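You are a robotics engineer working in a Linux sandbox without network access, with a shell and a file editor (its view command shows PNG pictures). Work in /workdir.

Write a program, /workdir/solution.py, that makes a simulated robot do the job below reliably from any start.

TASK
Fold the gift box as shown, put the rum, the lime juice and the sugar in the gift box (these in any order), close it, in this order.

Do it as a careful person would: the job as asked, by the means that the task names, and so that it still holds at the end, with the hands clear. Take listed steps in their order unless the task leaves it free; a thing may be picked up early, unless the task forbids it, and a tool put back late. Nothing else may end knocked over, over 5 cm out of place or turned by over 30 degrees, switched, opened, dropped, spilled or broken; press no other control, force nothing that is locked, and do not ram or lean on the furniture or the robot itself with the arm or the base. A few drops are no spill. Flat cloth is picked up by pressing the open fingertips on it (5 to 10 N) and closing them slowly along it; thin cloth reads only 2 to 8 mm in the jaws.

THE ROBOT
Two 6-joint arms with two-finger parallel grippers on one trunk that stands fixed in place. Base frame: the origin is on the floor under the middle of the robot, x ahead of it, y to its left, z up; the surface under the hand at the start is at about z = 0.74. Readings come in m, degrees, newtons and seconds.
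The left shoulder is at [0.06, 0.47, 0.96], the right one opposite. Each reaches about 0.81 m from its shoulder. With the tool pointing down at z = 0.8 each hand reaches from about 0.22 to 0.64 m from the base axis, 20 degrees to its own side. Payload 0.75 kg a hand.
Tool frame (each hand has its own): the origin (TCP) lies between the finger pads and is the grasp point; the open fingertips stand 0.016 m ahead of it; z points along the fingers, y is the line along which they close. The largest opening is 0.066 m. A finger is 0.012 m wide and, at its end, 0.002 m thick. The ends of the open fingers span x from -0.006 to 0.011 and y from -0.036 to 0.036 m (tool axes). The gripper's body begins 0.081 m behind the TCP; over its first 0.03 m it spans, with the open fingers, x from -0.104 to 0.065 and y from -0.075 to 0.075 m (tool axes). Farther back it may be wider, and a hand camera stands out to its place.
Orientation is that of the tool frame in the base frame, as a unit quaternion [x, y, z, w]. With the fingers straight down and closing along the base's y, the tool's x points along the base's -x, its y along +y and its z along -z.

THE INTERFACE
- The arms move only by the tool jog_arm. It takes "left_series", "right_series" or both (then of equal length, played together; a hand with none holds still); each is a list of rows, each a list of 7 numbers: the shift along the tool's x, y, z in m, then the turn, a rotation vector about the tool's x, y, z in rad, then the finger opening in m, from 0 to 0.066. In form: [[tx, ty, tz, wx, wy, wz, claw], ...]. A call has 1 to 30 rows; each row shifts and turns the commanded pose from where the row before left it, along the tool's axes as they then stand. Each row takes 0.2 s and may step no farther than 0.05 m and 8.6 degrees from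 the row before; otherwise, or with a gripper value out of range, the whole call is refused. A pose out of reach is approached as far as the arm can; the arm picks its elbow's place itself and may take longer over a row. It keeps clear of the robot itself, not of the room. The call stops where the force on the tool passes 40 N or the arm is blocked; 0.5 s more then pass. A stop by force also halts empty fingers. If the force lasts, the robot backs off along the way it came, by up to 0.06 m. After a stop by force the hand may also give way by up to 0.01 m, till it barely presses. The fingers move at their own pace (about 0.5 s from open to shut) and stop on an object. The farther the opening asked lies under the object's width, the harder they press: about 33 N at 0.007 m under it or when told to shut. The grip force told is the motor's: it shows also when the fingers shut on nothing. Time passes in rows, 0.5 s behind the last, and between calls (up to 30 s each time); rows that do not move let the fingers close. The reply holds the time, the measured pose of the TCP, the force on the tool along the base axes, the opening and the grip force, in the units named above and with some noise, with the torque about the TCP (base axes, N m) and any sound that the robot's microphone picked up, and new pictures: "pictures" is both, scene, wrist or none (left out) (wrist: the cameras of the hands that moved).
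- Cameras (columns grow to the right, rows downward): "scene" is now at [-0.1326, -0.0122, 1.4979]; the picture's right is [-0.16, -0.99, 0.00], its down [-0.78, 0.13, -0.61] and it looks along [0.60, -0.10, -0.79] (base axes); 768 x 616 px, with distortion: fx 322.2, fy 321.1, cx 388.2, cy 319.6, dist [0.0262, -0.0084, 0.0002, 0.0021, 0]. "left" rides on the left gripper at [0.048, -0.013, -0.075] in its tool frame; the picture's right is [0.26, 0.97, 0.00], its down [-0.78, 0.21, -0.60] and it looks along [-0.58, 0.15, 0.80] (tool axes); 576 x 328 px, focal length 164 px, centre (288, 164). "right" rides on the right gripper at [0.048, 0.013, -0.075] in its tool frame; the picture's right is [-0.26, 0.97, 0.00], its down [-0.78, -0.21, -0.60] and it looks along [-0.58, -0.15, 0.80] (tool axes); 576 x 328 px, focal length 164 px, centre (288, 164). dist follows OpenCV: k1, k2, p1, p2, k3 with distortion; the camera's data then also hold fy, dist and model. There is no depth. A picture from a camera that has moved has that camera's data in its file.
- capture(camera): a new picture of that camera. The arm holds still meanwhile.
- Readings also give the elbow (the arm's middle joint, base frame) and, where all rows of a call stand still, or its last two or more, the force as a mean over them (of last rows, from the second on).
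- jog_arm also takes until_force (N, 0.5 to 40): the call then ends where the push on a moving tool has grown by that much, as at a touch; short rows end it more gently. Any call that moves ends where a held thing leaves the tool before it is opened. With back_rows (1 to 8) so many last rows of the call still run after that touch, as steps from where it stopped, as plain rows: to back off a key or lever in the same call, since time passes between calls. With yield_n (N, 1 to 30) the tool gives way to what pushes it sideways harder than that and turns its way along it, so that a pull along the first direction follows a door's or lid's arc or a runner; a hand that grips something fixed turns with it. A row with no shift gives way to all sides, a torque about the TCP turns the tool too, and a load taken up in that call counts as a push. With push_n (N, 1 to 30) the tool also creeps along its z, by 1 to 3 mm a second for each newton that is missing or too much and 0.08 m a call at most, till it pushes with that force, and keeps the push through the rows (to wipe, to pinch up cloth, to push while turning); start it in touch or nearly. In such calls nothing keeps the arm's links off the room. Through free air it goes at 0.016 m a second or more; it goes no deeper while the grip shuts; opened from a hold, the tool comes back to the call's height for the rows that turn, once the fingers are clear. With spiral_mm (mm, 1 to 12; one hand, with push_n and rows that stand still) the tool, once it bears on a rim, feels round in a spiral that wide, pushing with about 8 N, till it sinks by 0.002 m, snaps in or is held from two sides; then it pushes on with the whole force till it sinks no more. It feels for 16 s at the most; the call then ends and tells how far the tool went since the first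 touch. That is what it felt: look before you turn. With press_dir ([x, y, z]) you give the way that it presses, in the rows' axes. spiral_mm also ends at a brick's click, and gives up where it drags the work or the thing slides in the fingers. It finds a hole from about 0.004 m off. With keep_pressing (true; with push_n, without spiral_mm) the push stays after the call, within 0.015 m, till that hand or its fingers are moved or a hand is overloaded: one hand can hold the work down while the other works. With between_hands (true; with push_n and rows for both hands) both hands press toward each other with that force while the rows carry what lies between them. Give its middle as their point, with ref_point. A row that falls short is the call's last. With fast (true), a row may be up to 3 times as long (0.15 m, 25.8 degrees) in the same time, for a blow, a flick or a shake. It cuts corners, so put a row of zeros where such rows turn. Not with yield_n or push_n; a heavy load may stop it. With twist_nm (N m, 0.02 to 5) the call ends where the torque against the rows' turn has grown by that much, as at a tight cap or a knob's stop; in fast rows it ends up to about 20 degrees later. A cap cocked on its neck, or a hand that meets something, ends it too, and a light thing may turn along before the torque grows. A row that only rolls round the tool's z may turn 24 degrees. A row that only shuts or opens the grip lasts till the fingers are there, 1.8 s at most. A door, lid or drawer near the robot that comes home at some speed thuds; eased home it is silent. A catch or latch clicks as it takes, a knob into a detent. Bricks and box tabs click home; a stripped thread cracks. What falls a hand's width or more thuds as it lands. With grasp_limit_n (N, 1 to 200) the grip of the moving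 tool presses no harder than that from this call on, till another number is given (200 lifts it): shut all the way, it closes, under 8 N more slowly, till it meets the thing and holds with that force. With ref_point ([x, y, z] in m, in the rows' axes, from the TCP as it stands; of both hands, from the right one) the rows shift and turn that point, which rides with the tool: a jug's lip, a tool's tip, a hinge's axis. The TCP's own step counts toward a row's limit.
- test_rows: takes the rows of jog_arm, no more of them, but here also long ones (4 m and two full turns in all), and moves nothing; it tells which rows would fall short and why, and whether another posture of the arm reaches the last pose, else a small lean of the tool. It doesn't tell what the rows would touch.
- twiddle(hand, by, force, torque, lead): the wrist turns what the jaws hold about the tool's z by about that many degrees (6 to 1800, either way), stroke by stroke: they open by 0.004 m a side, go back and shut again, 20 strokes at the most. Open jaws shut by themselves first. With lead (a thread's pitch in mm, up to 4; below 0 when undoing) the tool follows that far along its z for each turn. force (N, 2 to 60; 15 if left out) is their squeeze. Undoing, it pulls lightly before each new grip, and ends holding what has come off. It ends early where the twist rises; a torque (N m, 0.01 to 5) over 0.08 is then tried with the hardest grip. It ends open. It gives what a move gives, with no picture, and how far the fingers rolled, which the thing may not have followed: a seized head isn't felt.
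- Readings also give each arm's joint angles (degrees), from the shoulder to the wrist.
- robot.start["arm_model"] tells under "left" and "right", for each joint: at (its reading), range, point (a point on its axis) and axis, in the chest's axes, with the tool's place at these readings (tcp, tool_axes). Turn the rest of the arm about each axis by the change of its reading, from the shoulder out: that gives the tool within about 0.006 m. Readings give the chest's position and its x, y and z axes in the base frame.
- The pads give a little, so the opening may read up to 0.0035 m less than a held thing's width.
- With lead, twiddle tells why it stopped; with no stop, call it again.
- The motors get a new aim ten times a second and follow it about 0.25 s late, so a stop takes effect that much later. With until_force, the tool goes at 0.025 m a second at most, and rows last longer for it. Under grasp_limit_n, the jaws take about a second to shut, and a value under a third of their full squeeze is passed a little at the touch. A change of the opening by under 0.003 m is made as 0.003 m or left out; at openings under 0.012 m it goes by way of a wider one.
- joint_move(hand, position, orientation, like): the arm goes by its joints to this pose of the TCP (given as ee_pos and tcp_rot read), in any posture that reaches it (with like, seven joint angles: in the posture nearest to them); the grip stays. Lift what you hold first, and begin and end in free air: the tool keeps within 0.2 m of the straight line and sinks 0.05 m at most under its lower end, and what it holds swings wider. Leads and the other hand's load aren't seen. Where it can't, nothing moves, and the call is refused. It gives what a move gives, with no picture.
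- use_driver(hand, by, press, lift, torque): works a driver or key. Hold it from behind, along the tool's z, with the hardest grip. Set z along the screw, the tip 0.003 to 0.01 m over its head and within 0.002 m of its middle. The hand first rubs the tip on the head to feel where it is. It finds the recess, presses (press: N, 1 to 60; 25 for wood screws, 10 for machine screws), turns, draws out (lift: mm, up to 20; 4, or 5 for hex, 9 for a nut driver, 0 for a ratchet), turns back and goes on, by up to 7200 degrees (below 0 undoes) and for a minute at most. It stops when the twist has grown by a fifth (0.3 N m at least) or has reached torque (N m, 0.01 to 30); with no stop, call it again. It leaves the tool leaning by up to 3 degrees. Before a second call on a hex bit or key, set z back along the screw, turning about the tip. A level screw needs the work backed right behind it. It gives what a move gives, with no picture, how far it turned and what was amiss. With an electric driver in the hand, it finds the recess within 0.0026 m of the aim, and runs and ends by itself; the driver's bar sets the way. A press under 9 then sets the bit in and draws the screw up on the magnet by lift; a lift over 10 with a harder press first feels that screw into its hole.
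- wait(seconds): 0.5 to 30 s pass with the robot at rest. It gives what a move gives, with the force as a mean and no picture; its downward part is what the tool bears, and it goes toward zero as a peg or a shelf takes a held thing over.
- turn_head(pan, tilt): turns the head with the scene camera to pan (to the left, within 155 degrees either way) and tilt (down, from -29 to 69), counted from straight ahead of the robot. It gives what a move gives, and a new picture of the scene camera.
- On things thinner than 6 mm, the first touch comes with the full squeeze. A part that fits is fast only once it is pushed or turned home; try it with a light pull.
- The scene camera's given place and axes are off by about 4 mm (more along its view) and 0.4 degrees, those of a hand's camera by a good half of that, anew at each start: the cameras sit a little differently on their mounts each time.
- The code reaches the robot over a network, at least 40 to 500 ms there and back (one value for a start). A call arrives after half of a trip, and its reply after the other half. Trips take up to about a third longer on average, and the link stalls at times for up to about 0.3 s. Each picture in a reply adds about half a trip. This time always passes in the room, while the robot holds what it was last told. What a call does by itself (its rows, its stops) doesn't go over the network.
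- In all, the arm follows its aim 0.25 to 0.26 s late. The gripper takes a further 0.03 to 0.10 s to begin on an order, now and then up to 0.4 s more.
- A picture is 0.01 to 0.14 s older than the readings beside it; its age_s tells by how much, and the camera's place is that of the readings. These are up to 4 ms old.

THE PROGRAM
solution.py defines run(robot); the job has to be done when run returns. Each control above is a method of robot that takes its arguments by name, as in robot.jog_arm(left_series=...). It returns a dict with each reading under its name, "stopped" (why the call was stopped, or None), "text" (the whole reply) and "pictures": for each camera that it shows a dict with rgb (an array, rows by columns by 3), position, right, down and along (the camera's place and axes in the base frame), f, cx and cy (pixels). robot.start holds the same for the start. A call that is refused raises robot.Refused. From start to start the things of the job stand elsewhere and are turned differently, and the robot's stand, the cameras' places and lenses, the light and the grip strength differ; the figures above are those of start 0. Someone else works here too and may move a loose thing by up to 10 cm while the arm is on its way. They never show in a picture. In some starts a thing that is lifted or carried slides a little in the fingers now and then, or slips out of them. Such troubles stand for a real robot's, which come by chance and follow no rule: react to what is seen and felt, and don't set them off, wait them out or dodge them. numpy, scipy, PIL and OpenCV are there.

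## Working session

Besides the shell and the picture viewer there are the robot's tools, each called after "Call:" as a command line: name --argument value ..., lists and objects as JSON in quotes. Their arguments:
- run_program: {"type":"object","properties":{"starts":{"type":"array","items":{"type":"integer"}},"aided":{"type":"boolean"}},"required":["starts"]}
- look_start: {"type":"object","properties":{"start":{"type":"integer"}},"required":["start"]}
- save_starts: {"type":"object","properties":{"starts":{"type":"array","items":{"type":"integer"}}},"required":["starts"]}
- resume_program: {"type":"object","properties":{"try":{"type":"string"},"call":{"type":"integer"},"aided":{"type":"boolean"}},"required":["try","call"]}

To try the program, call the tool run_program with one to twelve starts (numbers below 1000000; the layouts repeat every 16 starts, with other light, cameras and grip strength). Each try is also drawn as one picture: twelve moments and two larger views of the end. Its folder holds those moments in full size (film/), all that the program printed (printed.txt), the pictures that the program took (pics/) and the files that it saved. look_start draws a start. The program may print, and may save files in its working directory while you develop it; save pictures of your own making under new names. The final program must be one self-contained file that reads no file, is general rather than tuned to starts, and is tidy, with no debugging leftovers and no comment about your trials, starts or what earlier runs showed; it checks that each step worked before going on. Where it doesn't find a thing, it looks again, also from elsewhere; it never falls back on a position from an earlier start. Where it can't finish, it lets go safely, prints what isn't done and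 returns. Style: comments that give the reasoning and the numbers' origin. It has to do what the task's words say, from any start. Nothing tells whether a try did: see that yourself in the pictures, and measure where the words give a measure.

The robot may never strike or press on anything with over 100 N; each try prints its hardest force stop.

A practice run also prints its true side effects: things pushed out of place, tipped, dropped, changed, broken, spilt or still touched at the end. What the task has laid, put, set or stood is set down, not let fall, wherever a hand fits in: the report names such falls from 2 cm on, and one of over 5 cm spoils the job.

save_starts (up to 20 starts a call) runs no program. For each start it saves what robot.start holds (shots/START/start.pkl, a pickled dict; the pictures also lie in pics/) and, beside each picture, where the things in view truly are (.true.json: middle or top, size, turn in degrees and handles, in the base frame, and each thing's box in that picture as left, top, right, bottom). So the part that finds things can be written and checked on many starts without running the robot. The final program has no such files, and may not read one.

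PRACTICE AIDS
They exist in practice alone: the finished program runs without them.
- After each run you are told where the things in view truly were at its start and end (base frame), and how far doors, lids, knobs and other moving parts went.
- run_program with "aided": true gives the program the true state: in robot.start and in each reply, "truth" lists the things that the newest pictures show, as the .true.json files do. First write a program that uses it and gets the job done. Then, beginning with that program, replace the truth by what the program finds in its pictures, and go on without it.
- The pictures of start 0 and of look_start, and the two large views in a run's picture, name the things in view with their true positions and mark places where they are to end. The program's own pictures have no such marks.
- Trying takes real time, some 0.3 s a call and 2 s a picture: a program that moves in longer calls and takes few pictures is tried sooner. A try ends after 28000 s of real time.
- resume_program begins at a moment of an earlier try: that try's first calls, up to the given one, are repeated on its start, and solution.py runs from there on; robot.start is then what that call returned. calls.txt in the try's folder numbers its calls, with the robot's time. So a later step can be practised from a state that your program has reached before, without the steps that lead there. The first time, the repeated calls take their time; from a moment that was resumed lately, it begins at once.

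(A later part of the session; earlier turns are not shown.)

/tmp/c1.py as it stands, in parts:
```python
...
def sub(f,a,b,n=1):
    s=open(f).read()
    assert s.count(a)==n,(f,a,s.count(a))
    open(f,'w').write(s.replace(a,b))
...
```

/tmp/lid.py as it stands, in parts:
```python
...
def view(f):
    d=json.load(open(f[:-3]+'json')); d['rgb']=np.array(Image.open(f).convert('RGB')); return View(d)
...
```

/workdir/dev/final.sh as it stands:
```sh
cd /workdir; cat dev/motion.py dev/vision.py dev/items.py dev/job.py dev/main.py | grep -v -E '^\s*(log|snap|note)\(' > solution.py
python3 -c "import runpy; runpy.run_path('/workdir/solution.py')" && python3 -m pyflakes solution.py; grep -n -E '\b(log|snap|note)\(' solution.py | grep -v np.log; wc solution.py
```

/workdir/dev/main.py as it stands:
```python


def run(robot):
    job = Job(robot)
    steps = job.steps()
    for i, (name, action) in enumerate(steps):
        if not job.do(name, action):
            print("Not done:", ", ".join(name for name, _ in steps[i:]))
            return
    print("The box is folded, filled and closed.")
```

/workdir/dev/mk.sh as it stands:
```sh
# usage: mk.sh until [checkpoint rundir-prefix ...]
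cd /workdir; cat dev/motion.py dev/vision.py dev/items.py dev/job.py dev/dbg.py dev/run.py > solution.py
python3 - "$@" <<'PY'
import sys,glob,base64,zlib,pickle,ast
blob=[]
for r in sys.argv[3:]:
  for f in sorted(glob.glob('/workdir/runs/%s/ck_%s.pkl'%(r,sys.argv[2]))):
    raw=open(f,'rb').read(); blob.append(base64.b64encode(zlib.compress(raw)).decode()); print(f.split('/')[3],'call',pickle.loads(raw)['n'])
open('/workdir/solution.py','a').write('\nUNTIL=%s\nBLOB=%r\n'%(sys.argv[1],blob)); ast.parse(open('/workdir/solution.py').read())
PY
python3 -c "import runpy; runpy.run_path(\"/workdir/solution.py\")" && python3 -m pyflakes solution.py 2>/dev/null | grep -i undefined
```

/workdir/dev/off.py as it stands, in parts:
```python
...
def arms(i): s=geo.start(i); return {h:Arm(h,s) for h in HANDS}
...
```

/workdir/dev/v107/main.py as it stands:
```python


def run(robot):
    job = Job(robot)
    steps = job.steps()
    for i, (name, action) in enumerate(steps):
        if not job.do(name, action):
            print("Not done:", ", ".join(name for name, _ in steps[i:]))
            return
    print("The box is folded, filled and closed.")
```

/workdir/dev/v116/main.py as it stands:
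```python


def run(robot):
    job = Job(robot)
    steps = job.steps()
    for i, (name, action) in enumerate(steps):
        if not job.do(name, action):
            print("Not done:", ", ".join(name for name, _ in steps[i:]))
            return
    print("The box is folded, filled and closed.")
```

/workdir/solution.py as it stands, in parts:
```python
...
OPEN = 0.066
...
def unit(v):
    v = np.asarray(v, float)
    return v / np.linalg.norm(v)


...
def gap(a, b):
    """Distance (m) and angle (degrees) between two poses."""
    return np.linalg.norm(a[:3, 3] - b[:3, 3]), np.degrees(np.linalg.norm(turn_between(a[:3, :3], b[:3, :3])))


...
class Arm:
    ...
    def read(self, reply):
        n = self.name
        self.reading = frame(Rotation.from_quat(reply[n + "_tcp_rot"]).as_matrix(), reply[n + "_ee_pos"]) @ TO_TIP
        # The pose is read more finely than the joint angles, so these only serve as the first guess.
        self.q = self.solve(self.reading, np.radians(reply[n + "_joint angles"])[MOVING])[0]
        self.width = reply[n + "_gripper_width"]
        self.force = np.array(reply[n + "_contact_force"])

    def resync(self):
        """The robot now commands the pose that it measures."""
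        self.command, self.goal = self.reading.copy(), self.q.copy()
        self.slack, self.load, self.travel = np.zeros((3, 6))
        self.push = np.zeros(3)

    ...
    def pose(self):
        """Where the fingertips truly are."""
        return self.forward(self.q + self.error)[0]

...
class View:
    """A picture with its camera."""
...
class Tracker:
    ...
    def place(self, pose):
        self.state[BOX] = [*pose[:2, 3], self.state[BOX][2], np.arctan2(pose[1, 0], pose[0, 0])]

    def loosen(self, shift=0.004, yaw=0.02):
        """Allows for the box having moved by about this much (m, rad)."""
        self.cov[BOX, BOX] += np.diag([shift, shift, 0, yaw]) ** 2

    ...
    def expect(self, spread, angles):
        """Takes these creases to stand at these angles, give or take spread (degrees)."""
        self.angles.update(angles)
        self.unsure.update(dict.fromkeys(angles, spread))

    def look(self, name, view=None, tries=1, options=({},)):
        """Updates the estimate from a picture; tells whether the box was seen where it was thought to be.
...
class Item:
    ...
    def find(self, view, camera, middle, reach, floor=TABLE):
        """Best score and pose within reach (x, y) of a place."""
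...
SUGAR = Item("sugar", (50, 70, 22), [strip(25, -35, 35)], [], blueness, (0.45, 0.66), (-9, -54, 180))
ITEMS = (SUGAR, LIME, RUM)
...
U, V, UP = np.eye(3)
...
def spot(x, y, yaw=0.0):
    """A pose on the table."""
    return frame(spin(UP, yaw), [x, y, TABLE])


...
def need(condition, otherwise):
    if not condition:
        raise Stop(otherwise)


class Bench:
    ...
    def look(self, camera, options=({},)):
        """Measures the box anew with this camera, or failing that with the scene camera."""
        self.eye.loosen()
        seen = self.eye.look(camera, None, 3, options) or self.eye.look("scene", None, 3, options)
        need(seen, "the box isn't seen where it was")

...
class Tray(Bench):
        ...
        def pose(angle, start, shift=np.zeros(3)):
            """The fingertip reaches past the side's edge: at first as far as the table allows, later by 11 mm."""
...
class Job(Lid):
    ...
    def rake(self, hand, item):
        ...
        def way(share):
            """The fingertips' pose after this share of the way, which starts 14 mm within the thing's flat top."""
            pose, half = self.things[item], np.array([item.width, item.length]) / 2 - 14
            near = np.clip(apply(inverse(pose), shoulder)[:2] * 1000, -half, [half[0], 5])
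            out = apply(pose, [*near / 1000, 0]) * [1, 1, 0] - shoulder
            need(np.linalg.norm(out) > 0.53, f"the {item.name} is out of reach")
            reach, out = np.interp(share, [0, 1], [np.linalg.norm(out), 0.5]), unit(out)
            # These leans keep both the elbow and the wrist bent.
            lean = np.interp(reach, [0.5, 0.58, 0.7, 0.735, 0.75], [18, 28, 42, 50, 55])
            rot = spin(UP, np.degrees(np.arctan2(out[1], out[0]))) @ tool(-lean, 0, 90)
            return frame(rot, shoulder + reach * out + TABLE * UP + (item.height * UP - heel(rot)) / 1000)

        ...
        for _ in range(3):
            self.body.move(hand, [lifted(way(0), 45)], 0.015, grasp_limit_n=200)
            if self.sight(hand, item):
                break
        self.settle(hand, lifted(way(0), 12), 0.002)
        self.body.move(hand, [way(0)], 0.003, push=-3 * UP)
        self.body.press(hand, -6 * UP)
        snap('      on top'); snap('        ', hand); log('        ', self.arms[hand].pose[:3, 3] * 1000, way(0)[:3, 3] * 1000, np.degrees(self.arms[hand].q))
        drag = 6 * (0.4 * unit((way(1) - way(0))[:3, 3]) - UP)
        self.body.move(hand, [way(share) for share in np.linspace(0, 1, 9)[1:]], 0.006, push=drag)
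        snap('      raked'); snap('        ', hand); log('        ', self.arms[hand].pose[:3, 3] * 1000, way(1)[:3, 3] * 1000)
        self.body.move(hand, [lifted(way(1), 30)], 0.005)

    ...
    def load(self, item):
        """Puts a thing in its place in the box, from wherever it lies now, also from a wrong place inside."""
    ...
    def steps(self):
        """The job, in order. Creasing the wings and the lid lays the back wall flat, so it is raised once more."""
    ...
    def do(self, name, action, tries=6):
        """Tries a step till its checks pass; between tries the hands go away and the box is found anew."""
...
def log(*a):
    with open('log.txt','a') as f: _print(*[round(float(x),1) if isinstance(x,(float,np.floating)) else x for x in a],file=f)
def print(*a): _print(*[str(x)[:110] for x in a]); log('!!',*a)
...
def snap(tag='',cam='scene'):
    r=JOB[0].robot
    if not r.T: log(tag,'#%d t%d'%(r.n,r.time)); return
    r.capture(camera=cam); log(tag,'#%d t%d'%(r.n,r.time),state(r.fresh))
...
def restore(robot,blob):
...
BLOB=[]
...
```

```bash
cd /workdir; cat > /tmp/e8.py <<'EOF'
exec(open('/tmp/c1.py').read())
sub(J,'''        drag = 6 * (0.4 * unit((way(1) - way(0))[:3, 3]) - UP)
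''','''        need(self.arms[hand].pose[2, 3] > way(0)[2, 3] - item.height / 2000, f"the fingers missed the {item.name}")
        drag = 6 * (0.4 * unit((way(1) - way(0))[:3, 3]) - UP)
''')
sub(J,'''            """The fingertips' pose after this share of the way, which starts 14 mm within the thing's flat top."""
''','''            """The fingertips' pose after this share of the way; it starts 14 mm inside the top's edge, short of a neck."""
''')
EOF
python3 /tmp/e8.py; sh dev/final.sh 2>/dev/null; awk 'length>125' solution.py; cp solution.py /tmp/cand.py; cat > /tmp/surv.py <<'EOF'
import runpy,glob,json,sys,numpy as np,cv2
cv2.setNumThreads(1)
g=runpy.run_path('/tmp/cand.py'); globals().update(g)
from PIL import Image
import re
runs=sorted(glob.glob('/workdir/runs/116_*')+glob.glob('/workdir/runs/110_*')+glob.glob('/workdir/runs/109_*')+glob.glob('/workdir/runs/108_*'))[int(sys.argv[1])::2]
for r in runs:
    fs=sorted(glob.glob(r+'/pics/*_scene.png'))
    f=fs[4]; d=json.load(open(f[:-4]+'.json')); d['rgb']=np.array(Image.open(f).convert('RGB'))
    try: view=View(d)
    except Exception as e: print(list(d)); raise
    out=[]
    for it in ITEMS:
        a=[max((it.find(view,view.pose,(c,s*0.33),(w,0.33)) for s in (1,-1)),key=lambda x:x[0]) for c,w in ((0.49,0.28),(0.515,0.305))]
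        out.append('%s %.2f/%.2f %s'%(it.name[0],a[0][0],a[1][0],'' if gap(a[0][1],a[1][1])[0]<0.004 else 'DIFF'))
    print(r[-12:],' | '.join(out),flush=True)
EOF
(timeout 500 python3 /tmp/surv.py 0 > /tmp/s0.txt 2>&1 & timeout 500 python3 /tmp/surv.py 1 > /tmp/s1.txt 2>&1; wait); cat /tmp/s0.txt /tmp/s1.txt
```

```text
  1926  13445 103546 solution.py
108_start208 s 0.79/0.79  | l 0.82/0.82  | r 0.79/0.79 
108_start210 s 0.90/0.90  | l 0.84/0.84  | r 0.73/0.73 
108_start212 s 0.88/0.88  | l 0.83/0.83  | r 0.73/0.73 
109_start214 s 0.89/0.89  | l 0.83/0.83  | r 0.77/0.77 
109_start216 s 0.93/0.93  | l 0.84/0.84  | r 0.67/0.67 
109_start218 s 0.84/0.84  | l 0.82/0.82  | r 0.64/0.64 
110_start220 s 0.85/0.86  | l 0.83/0.83  | r 0.69/0.69 
110_start222 s 0.89/0.89  | l 0.81/0.81  | r 0.79/0.79 
10_start4210 s 0.90/0.90  | l 0.84/0.84  | r 0.77/0.77 
116_start305 s 0.87/0.87  | l 0.82/0.82  | r 0.71/0.71 
116_start307 s 0.91/0.91  | l 0.82/0.82  | r 0.69/0.69 
116_start309 s 0.90/0.90  | l 0.83/0.83  | r 0.70/0.70 
116_start311 s 0.93/0.93  | l 0.84/0.84  | r 0.76/0.76 
108_start209 s 0.84/0.84  | l 0.82/0.82  | r 0.72/0.72 
108_start211 s 0.91/0.91  | l 0.83/0.83  | r 0.71/0.71 
108_start213 s 0.91/0.91  | l 0.83/0.83  | r 0.71/0.71 
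109_start215 s 0.93/0.93  | l 0.82/0.82  | r 0.79/0.79 
109_start217 s 0.90/0.90  | l 0.79/0.79  | r 0.70/0.70 
110_start219 s 0.89/0.89  | l 0.83/0.83  | r 0.72/0.72 
110_start221 s 0.84/0.84  | l 0.83/0.83  | r 0.76/0.76 
110_start223 s 0.84/0.85  | l 0.82/0.82  | r 0.69/0.69 
116_start304 s 0.82/0.82  | l 0.82/0.82  | r 0.81/0.81 
116_start306 s 0.89/0.89  | l 0.83/0.83  | r 0.72/0.72 
116_start308 s 0.85/0.85  | l 0.83/0.83  | r 0.74/0.74 
116_start310 s 0.90/0.90  | l 0.83/0.83  | r 0.79/0.79 
```

```bash
cd /workdir; cp solution.py dev/final_v118.py; mkdir -p dev/v118; cp dev/{motion,vision,items,job,main}.py dev/v118/; md5sum solution.py
```

```text
24ec92ff48589a8bbc347f9a56556da5  solution.py
```

Call:
run_program --starts '[311,312,313,314,315]'

```text
start 311: the program ran to its end; ended at 1694 s after 664 calls; force stops 0; side effects: none; picture: runs/118_start311/film.png
truly, at the start (base frame, m): gift box middle [0.445, 0.128, 0.741], turned 160.0 degrees; rum middle [0.425, 0.418, 0.751], turned 18.0 degrees; gift box inside top [0.445, 0.126, 0.743], turned 160.0 degrees; lime juice middle [0.71, -0.382, 0.75], turned 52.0 degrees; sugar middle [0.423, -0.338, 0.751], turned 54.0 degrees; gift box lid flap middle [0.324, -0.206, 0.741], turned to 0.0 degrees (shut 90.0, open 0.0); gift box lid middle [0.363, -0.099, 0.741], turned to 0.0 degrees (shut 90.0, open 0.0); gift box left lid wing middle [0.463, -0.139, 0.741], turned to 0.0 degrees (shut 90.0, open 0.0); gift box right side middle [0.334, 0.168, 0.741], turned to 0.0 degrees (shut 90.0, open 0.0); gift box right back ear middle [0.292, 0.053, 0.741], turned to 0.0 degrees (shut 90.0, open 0.0); gift box right lid wing middle [0.26, -0.066, 0.741], turned to 0.0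 degrees (shut 90.0, open 0.0); gift box right front ear middle [0.376, 0.283, 0.741], turned to -0.0 degrees (shut 90.0, open 0.0); gift box back wall middle [0.403, 0.012, 0.741], turned to -0.0 degrees (shut 90.0, open 0.0); gift box left back ear middle [0.514, -0.027, 0.741], turned to 0.0 degrees (shut 90.0, open 0.0); gift box front wall middle [0.487, 0.244, 0.741], turned to -0.0 degrees (shut 90.0, open 0.0); gift box wall top middle [0.497, 0.272, 0.741], turned to -0.0 degrees (shut 90.0, open 0.0)
truly, at the end (base frame, m): gift box wall top middle [0.368, 0.165, 0.795], turned to 81.3 degrees (shut 90.0, open 0.0); gift box front wall middle [0.368, 0.169, 0.768], turned to 89.5 degrees (shut 90.0, open 0.0); gift box inner wall middle [0.368, 0.161, 0.769], turned to 97.8 degrees (shut 90.0, open 0.0); gift box lid middle [0.369, 0.066, 0.791], turned to 93.2 degrees (shut 90.0, open 0.0); gift box right side middle [0.278, 0.071, 0.768], turned to 89.8 degrees (shut 90.0, open 0.0); gift box right lid wing middle [0.284, 0.067, 0.77], turned to 93.8 degrees (shut 90.0, open 0.0); gift box left side middle [0.461, 0.073, 0.768], turned to 90.0 degrees (shut 90.0, open 0.0)
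truly, parts that move: gift box lid flap turns from 90 (shut) to 0 (open) degrees: 0 at the start, -12.4 to 145.9 on the way, 86.8 at the end; gift box lid turns from 90 (shut) to 0 (open) degrees: 0 at the start, -3 to 93.2 on the way, 93.2 at the end; gift box left lid wing turns from 90 (shut) to 0 (open) degrees: 0 at the start, -0.1 to 163.3 on the way, 95 at the end; gift box right side turns from 90 (shut) to 0 (open) degrees: 0 at the start, 0 to 161.1 on the way, 89.8 at the end; gift box right back ear turns from 90 (shut) to 0 (open) degrees: 0 at the start, -78.5 to 172 on the way, 97.5 at the end; gift box right lid wing turns from 90 (shut) to 0 (open) degrees: 0 at the start, 0 to 161.6 on the way, 93.8 at the end; gift box right front ear turns from 90 (shut) to 0 (open) degrees: -0 at the start, -78.6 to 162.4 on the way, 89.6 at the end; gift box back wall turns from 90 (shut) to 0 (open) degrees: -0 at the start, -3.2 to 90.9 on the way, 88.7 at the end
The box is folded, filled and closed.

start 312: the program ran to its end; ended at 1513 s after 610 calls; force stops 0; side effects: none; picture: runs/118_start312/film.png
truly, at the start (base frame, m): gift box middle [0.431, 0.099, 0.741], turned 146.0 degrees; rum middle [0.298, 0.509, 0.751], turned 49.0 degrees; gift box inside top [0.43, 0.097, 0.743], turned 146.0 degrees; lime juice middle [0.48, -0.233, 0.75], turned -150.0 degrees; sugar middle [0.364, -0.393, 0.751], turned -129.0 degrees; gift box lid middle [0.297, -0.102, 0.741], turned to 0.0 degrees (shut 90.0, open 0.0); gift box left lid wing middle [0.384, -0.165, 0.741], turned to 0.0 degrees (shut 90.0, open 0.0); gift box right side middle [0.333, 0.164, 0.741], turned to 0.0 degrees (shut 90.0, open 0.0); gift box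 back wall middle [0.362, -0.004, 0.741], turned to -0.0 degrees (shut 90.0, open 0.0); gift box lid flap middle [0.234, -0.196, 0.741], turned to 0.0 degrees (shut 90.0, open 0.0); gift box left back ear middle [0.461, -0.069, 0.741], turned to 0.0 degrees (shut 90.0, open 0.0); gift box right back ear middle [0.265, 0.063, 0.741], turned to 0.0 degrees (shut 90.0, open 0.0); gift box right lid wing middle [0.205, -0.045, 0.741], turned to 0.0 degrees (shut 90.0, open 0.0); gift box right front ear middle [0.401, 0.266, 0.741], turned to -0.0 degrees (shut 90.0, open 0.0); gift box front wall middle [0.5, 0.201, 0.741], turned to -0.0 degrees (shut 90.0, open 0.0); gift box wall top middle [0.516, 0.226, 0.741], turned to -0.0 degrees (shut 90.0, open 0.0)
truly, at the end (base frame, m): gift box wall top middle [0.361, 0.164, 0.795], turned to 81.2 degrees (shut 90.0, open 0.0); gift box front wall middle [0.361, 0.167, 0.768], turned to 89.5 degrees (shut 90.0, open 0.0); gift box inner wall middle [0.361, 0.16, 0.769], turned to 97.9 degrees (shut 90.0, open 0.0); gift box lid middle [0.362, 0.064, 0.792], turned to 93.5 degrees (shut 90.0, open 0.0); gift box right side middle [0.271, 0.069, 0.768], turned to 90.9 degrees (shut 90.0, open 0.0); gift box left side middle [0.454, 0.071, 0.768], turned to 89.7 degrees (shut 90.0, open 0.0)
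truly, parts that move: gift box lid turns from 90 (shut) to 0 (open) degrees: 0 at the start, -2.2 to 93.7 on the way, 93.5 at the end; gift box left lid wing turns from 90 (shut) to 0 (open) degrees: 0 at the start, 0 to 163.2 on the way, 94.3 at the end; gift box right side turns from 90 (shut) to 0 (open) degrees: 0 at the start, 0 to 160.9 on the way, 90.9 at the end; gift box back wall turns from 90 (shut) to 0 (open) degrees: -0 at the start, -3.2 to 91.1 on the way, 88.3 at the end; gift box lid flap turns from 90 (shut) to 0 (open) degrees: 0 at the start, -16.2 to 147.7 on the way, 86.4 at the end; gift box left back ear turns from 90 (shut) to 0 (open) degrees: 0 at the start, -77.4 to 172 on the way, 93 at the end; gift box right back ear turns from 90 (shut) to 0 (open) degrees: 0 at the start, -77.9 to 172 on the way, 95.9 at the end; gift box right lid wing turns from 90 (shut) to 0 (open) degrees: 0 at the start, 0 to 165.7 on the way, 96.1 at the end
The box is folded, filled and closed.

start 313: the program ran to its end; ended at 1366 s after 602 calls; force stops 0; side effects: none; picture: runs/118_start313/film.png
truly, at the start (base frame, m): gift box middle [0.406, 0.096, 0.741], turned 180.0 degrees; rum middle [0.667, 0.404, 0.751], turned 123.0 degrees; gift box inside top [0.405, 0.094, 0.743], turned 180.0 degrees; lime juice middle [0.609, -0.444, 0.75], turned 69.0 degrees; sugar middle [0.325, -0.393, 0.751], turned -136.0 degrees; gift box lid flap middle [0.403, -0.259, 0.741], turned to 0.0 degrees (shut 90.0, open 0.0); gift box lid middle [0.404, -0.145, 0.741], turned to 0.0 degrees (shut 90.0, open 0.0); gift box right lid wing middle [0.296, -0.148, 0.741], turned to 0.0 degrees (shut 90.0, open 0.0); gift box right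 side middle [0.287, 0.097, 0.741], turned to 0.0 degrees (shut 90.0, open 0.0); gift box left lid wing middle [0.511, -0.15, 0.741], turned to 0.0 degrees (shut 90.0, open 0.0); gift box right front ear middle [0.288, 0.219, 0.741], turned to -0.0 degrees (shut 90.0, open 0.0); gift box front wall middle [0.406, 0.219, 0.741], turned to -0.0 degrees (shut 90.0, open 0.0); gift box right back ear middle [0.287, -0.026, 0.741], turned to 0.0 degrees (shut 90.0, open 0.0); gift box back wall middle [0.405, -0.027, 0.741], turned to -0.0 degrees (shut 90.0, open 0.0); gift box wall top middle [0.407, 0.249, 0.741], turned to -0.0 degrees (shut 90.0, open 0.0); gift box inner wall middle [0.407, 0.278, 0.741], turned to -0.0 degrees (shut 90.0, open 0.0)
truly, at the end (base frame, m): gift box wall top middle [0.36, 0.167, 0.795], turned to 82.4 degrees (shut 90.0, open 0.0); gift box front wall middle [0.36, 0.17, 0.768], turned to 89.5 degrees (shut 90.0, open 0.0); gift box inner wall middle [0.36, 0.163, 0.769], turned to 96.7 degrees (shut 90.0, open 0.0); gift box lid flap middle [0.36, 0.159, 0.771], turned to 88.2 degrees (shut 90.0, open 0.0); gift box lid middle [0.362, 0.067, 0.794], turned to 91.8 degrees (shut 90.0, open 0.0); gift box right lid wing middle [0.277, 0.069, 0.773], turned to 95.8 degrees (shut 90.0, open 0.0); gift box right side middle [0.27, 0.071, 0.768], turned to 89.8 degrees (shut 90.0, open 0.0); gift box left side middle [0.453, 0.075, 0.768], turned to 89.8 degrees (shut 90.0, open 0.0)
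truly, parts that move: gift box lid flap turns from 90 (shut) to 0 (open) degrees: 0 at the start, -18.1 to 146.3 on the way, 88.2 at the end; gift box lid turns from 90 (shut) to 0 (open) degrees: 0 at the start, -5.9 to 91.8 on the way, 91.8 at the end; gift box right lid wing turns from 90 (shut) to 0 (open) degrees: 0 at the start, -0.2 to 166.4 on the way, 95.8 at the end; gift box right side turns from 90 (shut) to 0 (open) degrees: 0 at the start, 0 to 160.7 on the way, 89.8 at the end; gift box left lid wing turns from 90 (shut) to 0 (open) degrees: 0 at the start, -0.2 to 164.3 on the way, 94.6 at the end; gift box right front ear turns from 90 (shut) to 0 (open) degrees: -0 at the start, -77.1 to 162.4 on the way, 89.6 at the end; gift box front wall turns from 90 (shut) to 0 (open) degrees: -0 at the start, -0.1 to 90.5 on the way, 89.5 at the end; gift box right back ear turns from 90 (shut) to 0 (open) degrees: 0 at the start, -77.1 to 172 on the way, 98.2 at the end
The box is folded, filled and closed.

start 314: the program ran to its end; ended at 1425 s after 649 calls; force stops 0; side effects: none; picture: runs/118_start314/film.png
truly, at the start (base frame, m): gift box middle [0.432, 0.045, 0.741], turned 157.0 degrees; rum middle [0.528, 0.478, 0.751], turned -114.0 degrees; gift box inside top [0.431, 0.043, 0.743], turned 157.0 degrees; lime juice middle [0.513, -0.306, 0.75], turned 28.0 degrees; sugar middle [0.296, -0.397, 0.751], turned 179.0 degrees; gift box lid middle [0.339, -0.178, 0.741], turned to 0.0 degrees (shut 90.0, open 0.0); gift box left lid wing middle [0.438, -0.223, 0.741], turned to 0.0 degrees (shut 90.0, open 0.0); gift box back wall middle [0.384, -0.069, 0.741], turned to -0.0 degrees (shut 90.0, open 0.0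); gift box lid flap middle [0.296, -0.283, 0.741], turned to 0.0 degrees (shut 90.0, open 0.0); gift box left back ear middle [0.494, -0.114, 0.741], turned to 0.0 degrees (shut 90.0, open 0.0); gift box right lid wing middle [0.238, -0.14, 0.741], turned to 0.0 degrees (shut 90.0, open 0.0); gift box right side middle [0.323, 0.09, 0.741], turned to 0.0 degrees (shut 90.0, open 0.0); gift box right back ear middle [0.276, -0.023, 0.741], turned to 0.0 degrees (shut 90.0, open 0.0); gift box right front ear middle [0.37, 0.203, 0.741], turned to -0.0 degrees (shut 90.0, open 0.0); gift box left side middle [0.541, -0.001, 0.741], turned to 0.0 degrees (shut 90.0, open 0.0); gift box front wall middle [0.479, 0.159, 0.741], turned to -0.0 degrees (shut 90.0, open 0.0)
truly, at the end (base frame, m): gift box wall top middle [0.358, 0.168, 0.795], turned to 80.8 degrees (shut 90.0, open 0.0); gift box front wall middle [0.358, 0.172, 0.768], turned to 89.5 degrees (shut 90.0, open 0.0); gift box inner wall middle [0.358, 0.165, 0.769], turned to 98.3 degrees (shut 90.0, open 0.0); gift box lid flap middle [0.358, 0.16, 0.77], turned to 88.0 degrees (shut 90.0, open 0.0); gift box lid middle [0.36, 0.069, 0.793], turned to 91.9 degrees (shut 90.0, open 0.0); gift box right lid wing middle [0.274, 0.07, 0.773], turned to 93.0 degrees (shut 90.0, open 0.0); gift box right side middle [0.269, 0.073, 0.768], turned to 89.8 degrees (shut 90.0, open 0.0); gift box left side middle [0.452, 0.077, 0.768], turned to 89.8 degrees (shut 90.0, open 0.0); gift box back wall middle [0.362, -0.022, 0.768], turned to 88.7 degrees (shut 90.0, open 0.0)
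truly, parts that move: gift box lid turns from 90 (shut) to 0 (open) degrees: 0 at the start, -2.8 to 91.9 on the way, 91.9 at the end; gift box left lid wing turns from 90 (shut) to 0 (open) degrees: 0 at the start, 0 to 164.7 on the way, 93.8 at the end; gift box back wall turns from 90 (shut) to 0 (open) degrees: -0 at the start, -3.1 to 91.2 on the way, 88.7 at the end; gift box lid flap turns from 90 (shut) to 0 (open) degrees: 0 at the start, -11.3 to 151.6 on the way, 88 at the end; gift box left back ear turns from 90 (shut) to 0 (open) degrees: 0 at the start, -77.7 to 172 on the way, 98.2 at the end; gift box right lid wing turns from 90 (shut) to 0 (open) degrees: 0 at the start, 0 to 161.3 on the way, 93 at the end; gift box right side turns from 90 (shut) to 0 (open) degrees: 0 at the start, 0 to 161.4 on the way, 89.8 at the end; gift box right back ear turns from 90 (shut) to 0 (open) degrees: 0 at the start, -78.8 to 172 on the way, 98.4 at the end
The box is folded, filled and closed.

start 315: the program ran to its end; ended at 1340 s after 610 calls; force stops 0; side effects: none; picture: runs/118_start315/film.png
truly, at the start (base frame, m): gift box middle [0.338, 0.08, 0.741], turned 161.0 degrees; rum middle [0.363, 0.434, 0.751], turned -108.0 degrees; gift box inside top [0.337, 0.078, 0.743], turned 161.0 degrees; lime juice middle [0.547, -0.469, 0.75], turned -152.0 degrees; sugar middle [0.403, -0.423, 0.751], turned -164.0 degrees; gift box front wall middle [0.378, 0.197, 0.741], turned to -0.0 degrees (shut 90.0, open 0.0); gift box right side middle [0.226, 0.118, 0.741], turned to 0.0 degrees (shut 90.0, open 0.0); gift box wall top middle [0.387, 0.225, 0.741], turned to -0.0 degrees (shut 90.0, open 0.0); gift box right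 front ear middle [0.266, 0.234, 0.741], turned to -0.0 degrees (shut 90.0, open 0.0); gift box left side middle [0.449, 0.042, 0.741], turned to 0.0 degrees (shut 90.0, open 0.0); gift box inner wall middle [0.397, 0.253, 0.741], turned to -0.0 degrees (shut 90.0, open 0.0); gift box back wall middle [0.298, -0.037, 0.741], turned to -0.0 degrees (shut 90.0, open 0.0); gift box left front ear middle [0.489, 0.158, 0.741], turned to -0.0 degrees (shut 90.0, open 0.0); gift box left lid wing middle [0.36, -0.187, 0.741], turned to 0.0 degrees (shut 90.0, open 0.0); gift box lid middle [0.259, -0.148, 0.741], turned to 0.0 degrees (shut 90.0, open 0.0); gift box left back ear middle [0.409, -0.074, 0.741], turned to 0.0 degrees (shut 90.0, open 0.0)
truly, at the end (base frame, m): gift box wall top middle [0.357, 0.17, 0.795], turned to 80.8 degrees (shut 90.0, open 0.0); gift box front wall middle [0.357, 0.173, 0.768], turned to 89.5 degrees (shut 90.0, open 0.0); gift box inner wall middle [0.357, 0.166, 0.769], turned to 98.3 degrees (shut 90.0, open 0.0); gift box lid flap middle [0.357, 0.162, 0.77], turned to 87.7 degrees (shut 90.0, open 0.0); gift box lid middle [0.359, 0.07, 0.793], turned to 92.2 degrees (shut 90.0, open 0.0); gift box right lid wing middle [0.273, 0.072, 0.772], turned to 95.1 degrees (shut 90.0, open 0.0); gift box right side middle [0.267, 0.075, 0.768], turned to 90.1 degrees (shut 90.0, open 0.0); gift box left side middle [0.45, 0.078, 0.768], turned to 89.7 degrees (shut 90.0, open 0.0)
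truly, parts that move: gift box front wall turns from 90 (shut) to 0 (open) degrees: -0 at the start, -0.1 to 90.5 on the way, 89.5 at the end; gift box right side turns from 90 (shut) to 0 (open) degrees: 0 at the start, 0 to 161.4 on the way, 90.1 at the end; gift box wall top turns from 90 (shut) to 0 (open) degrees: -0 at the start, -0 to 97.4 on the way, 80.8 at the end; gift box right front ear turns from 90 (shut) to 0 (open) degrees: -0 at the start, -78.8 to 165.7 on the way, 89.6 at the end; gift box left side turns from 90 (shut) to 0 (open) degrees: 0 at the start, -0.1 to 160.5 on the way, 89.7 at the end; gift box inner wall turns from 90 (shut) to 0 (open) degrees: -0 at the start, -0 to 110.4 on the way, 98.3 at the end; gift box back wall turns from 90 (shut) to 0 (open) degrees: -0 at the start, -3.1 to 90.8 on the way, 88.5 at the end; gift box left front ear turns from 90 (shut) to 0 (open) degrees: -0 at the start, -76.3 to 161.6 on the way, 89.6 at the end
The box is folded, filled and closed.
```

```bash
cd /workdir; cat > /tmp/sheet2.py <<'EOF'
import sys,glob,os
from PIL import Image,ImageDraw
runs=[r for p in sys.argv[2:] for r in sorted(glob.glob('/workdir/runs/'+p))]
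W,H=216,150; cols=3
S=Image.new('RGB',(2*W*cols,H*((len(runs)+cols-1)//cols)),'white')
for k,r in enumerate(runs):
    L=sorted(glob.glob(r+'/pics/*_left.png'),key=lambda f:int(os.path.basename(f).split('_')[0]))
    # last left picture: the shut box; before it: closing look, front wall look, then the rum's check in the box
    a=Image.open(L[-4]).convert('RGB').crop((70,0,506,303)).resize((W,H)); b=Image.open(L[-1]).convert('RGB').crop((150,0,426,192)).resize((W,H))
    x,y=2*W*(k%cols),H*(k//cols); S.paste(a,(x,y)); S.paste(b,(x+W,y)); ImageDraw.Draw(S).text((x+3,y+2),r.split('start')[-1],fill='red')
S.save(sys.argv[1])
EOF
python3 /tmp/sheet2.py /tmp/sheet118.png '118_*'; ls runs/118_start311/pics | grep png | tail -30 | tr '\n' ' '; python3 - <<'EOF'
from PIL import Image
import glob,os
fs=sorted(glob.glob('/workdir/runs/118_start311/pics/*.png'),key=lambda f:int(os.path.basename(f).split('_')[0]))
fs=[f for f in fs if 622<=int(os.path.basename(f).split('_')[0])][:6]
S=Image.new('RGB',(3*330,2*190))
for k,f in enumerate(fs):
    im=Image.open(f).convert('RGB'); im=im.crop((300,100,700,330)) if 'scene' in f else im
    S.paste(im.resize((330,190)),(330*(k%3),190*(k//3)))
S.save('/tmp/lime311.png'); print([os.path.basename(f) for f in fs])
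EOF
```

```text
512_right.png 528_right.png 533_right.png 554_scene.png 556_left.png 561_right.png 573_scene.png 580_scene.png 581_scene.png 584_right.png 586_right.png 596_right.png 603_right.png 608_scene.png 611_right.png 613_right.png 629_right.png 631_right.png 640_right.png 651_right.png 656_scene.png 659_left.png 661_left.png 669_left.png 677_left.png 682_left.png 691_left.png 694_right.png 715_scene.png 717_left.png ['629_right.png', '631_right.png', '640_right.png', '651_right.png', '656_scene.png', '659_left.png']
```

View /tmp/sheet118.png

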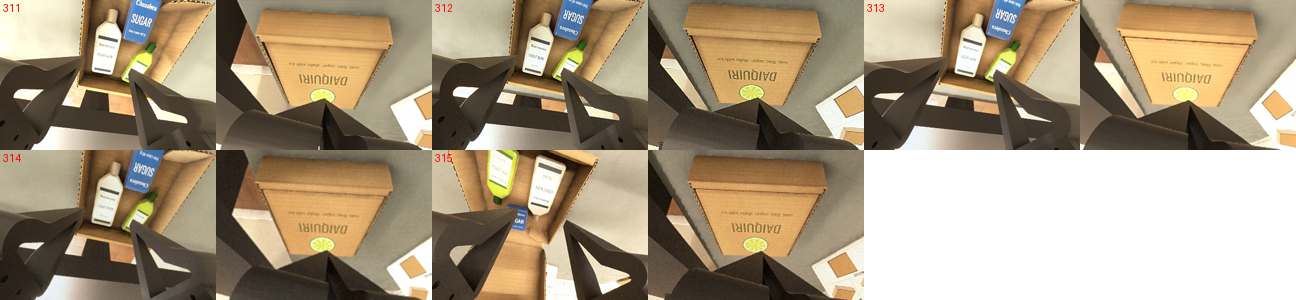

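View /tmp/lime311.png

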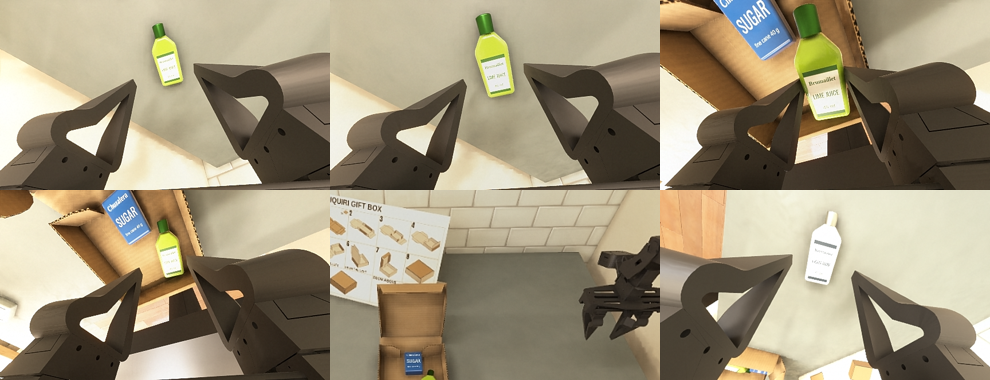

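```bash
cd /workdir; sh dev/mk.sh 22 2 '117_start311'; cat >> solution.py <<'EOF'
def run(robot):
    job,_=restore(robot,BLOB); JOB.append(job)
    for a in job.arms.values(): a.read(robot.start); a.resync(); a.opening=float(min(a.width,OPEN))
    A={'front wall':89.5,'wall top':81,'inner wall':98,'back wall':47,'lid':39,'flap':81}
    for s in ('far','near'): A.update({s+' side':91,s+' front ear':90,s+' back ear':98,s+' wing':95})
    job.eye.expect(4,A); job.eye.place(spot(0.367,-0.021,89)); job.eye.loosen(0.004,0.03); job.look('scene')
    job.things={SUGAR:spot(0.418,-0.028,-89)}
    for name,action in job.steps()[-3:]:
        log('==',name); ok=job.do(name,action); snap('   end')
        if not ok: print('GAVE UP',name); break
EOF
```

```text
117_start311 call 39
```

Call:
resume_program --try "116_start311" --call 587 --aided true

```text
start 311: the program ran to its end; ended at 1785 s after 134 calls; force stops 0; side effects: none; picture: runs/119_start311/film.png
truly, at the start (base frame, m): gift box middle [0.445, 0.128, 0.741], turned 160.0 degrees; rum middle [0.425, 0.418, 0.751], turned 18.0 degrees; gift box inside top [0.445, 0.126, 0.743], turned 160.0 degrees; lime juice middle [0.71, -0.382, 0.75], turned 52.0 degrees; sugar middle [0.423, -0.338, 0.751], turned 54.0 degrees; gift box lid flap middle [0.324, -0.206, 0.741], turned to 0.0 degrees (shut 90.0, open 0.0); gift box lid middle [0.363, -0.099, 0.741], turned to 0.0 degrees (shut 90.0, open 0.0); gift box left lid wing middle [0.463, -0.139, 0.741], turned to 0.0 degrees (shut 90.0, open 0.0); gift box right side middle [0.334, 0.168, 0.741], turned to 0.0 degrees (shut 90.0, open 0.0); gift box right back ear middle [0.292, 0.053, 0.741], turned to 0.0 degrees (shut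 90.0, open 0.0); gift box right lid wing middle [0.26, -0.066, 0.741], turned to 0.0 degrees (shut 90.0, open 0.0); gift box right front ear middle [0.376, 0.283, 0.741], turned to -0.0 degrees (shut 90.0, open 0.0); gift box back wall middle [0.403, 0.012, 0.741], turned to -0.0 degrees (shut 90.0, open 0.0); gift box left back ear middle [0.514, -0.027, 0.741], turned to 0.0 degrees (shut 90.0, open 0.0); gift box front wall middle [0.487, 0.244, 0.741], turned to -0.0 degrees (shut 90.0, open 0.0); gift box wall top middle [0.497, 0.272, 0.741], turned to -0.0 degrees (shut 90.0, open 0.0)
truly, at the end (base frame, m): gift box wall top middle [0.363, 0.165, 0.795], turned to 81.3 degrees (shut 90.0, open 0.0); gift box front wall middle [0.363, 0.169, 0.768], turned to 89.5 degrees (shut 90.0, open 0.0); gift box inner wall middle [0.363, 0.162, 0.769], turned to 97.8 degrees (shut 90.0, open 0.0); gift box lid middle [0.365, 0.066, 0.792], turned to 92.9 degrees (shut 90.0, open 0.0); gift box right side middle [0.273, 0.07, 0.768], turned to 89.9 degrees (shut 90.0, open 0.0); gift box right lid wing middle [0.279, 0.067, 0.771], turned to 94.3 degrees (shut 90.0, open 0.0); gift box left side middle [0.456, 0.074, 0.768], turned to 89.8 degrees (shut 90.0, open 0.0)
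truly, parts that move: gift box lid flap turns from 90 (shut) to 0 (open) degrees: 0 at the start, -13 to 145.9 on the way, 87.1 at the end; gift box lid turns from 90 (shut) to 0 (open) degrees: 0 at the start, -2.4 to 92.9 on the way, 92.9 at the end; gift box left lid wing turns from 90 (shut) to 0 (open) degrees: 0 at the start, -0.6 to 164.1 on the way, 95.2 at the end; gift box right side turns from 90 (shut) to 0 (open) degrees: 0 at the start, 0 to 160.9 on the way, 89.9 at the end; gift box right back ear turns from 90 (shut) to 0 (open) degrees: 0 at the start, -77.6 to 172 on the way, 99.8 at the end; gift box right lid wing turns from 90 (shut) to 0 (open) degrees: 0 at the start, 0 to 162.3 on the way, 94.3 at the end; gift box right front ear turns from 90 (shut) to 0 (open) degrees: -0 at the start, -77.7 to 162.4 on the way, 89.6 at the end; gift box back wall turns from 90 (shut) to 0 (open) degrees: -0 at the start, -3.2 to 90.8 on the way, 88.7 at the end
```

```bash
cd /workdir; cp dev/final_v118.py solution.py; d=$(ls -d runs/119_*); grep -v "width\|item rum 0.4\|  #" $d/log.txt | cut -c1-170 | sed -n 1,26p; tail -4 $d/log.txt | cut -c1-170
```

```text
      look #40 scene 350 384 0.7 True err [-0.5  2.2] 0.4 | WT81 fFE90 nFE90 nBE100 FL82 fS91 nS91 fW95 nW94 box(367 -21 741 y89 t0) rum(413 483 751 y17 t0) lime(779 -317
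== put in the lime juice
      item lime juice 0.82 [ 779. -319.] 55.0
      item lime juice 0.79 [ 779. -317.] 57.0
      on top #48 t1507 LID40 BW47
         [ 778.4 -318.6  771.1] [ 777.7 -319.5  768.2] [13.  65.6 47.9 -3.2 17.5  1.6]
      raked #52 t1518 fBE98 lime(568 -363 750 y55 t0)
         [ 558.5 -365.7  766.3] [ 559.6 -365.2  763.4]
      item lime juice 0.87 [ 566. -365.] 55.0
      item lime juice 0.83 [ 563. -362.] 55.0
      item lime juice 0.83 [ 564. -363.] 55.0
   after pick right lime juice 66 #69 t1549 lime(569 -361 750 y55 t0)
      look #75 right 31 41 0.7 True err [0.2 3.4] 0.4 | FW90 IW98 lime(341 -68 793 y-103 t1) | est/true 
   after set_down right lime juice #81 t1578 box(366 -24 741 y90 t0) lime(339 -69 753 y-103 t0) sugar(417 -29 754 y-89 t0)
      look #83 right 99 108 2.5 True err [0.7 1.8] -0.3 |  | est/true FW 95/90
      item lime juice 0.67 [338.9 -70.2] -102.3
      placed [-47.  25.   3.] [72.1 80.9  3. ]
   end #85 t1584 
== put in the rum
      item rum 0.75 [409. 485.] 16.5
      item rum 0.50 [705. 126.] 143.5
      item rum 0.87 [410. 481.] 16.5
      item rum 0.86 [410. 482.] 16.5
   after pick left rum 66 #98 t1615 rum(412 483 751 y17 t0)
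      look #103 left 54 63 1.0 True err [0.5 1.9] -0.2 | rum(355 24 797 y-90 t0) | est/true FW 95/90
   after set_down left rum #111 t1643 fS89 rum(357 21 754 y-89 t0) sugar(418 -30 754 y-88 t0)
      look #169 left 300 324 2.3 True  |  | est/true fS 94/90 nS 93/90 LID 86/93
      checked #170 t1776 
         92.7 86.1
   end #173 t1784 
```

```bash
cd /workdir; md5sum solution.py dev/final_v118.py
```

```text
24ec92ff48589a8bbc347f9a56556da5  solution.py
24ec92ff48589a8bbc347f9a56556da5  dev/final_v118.py
```

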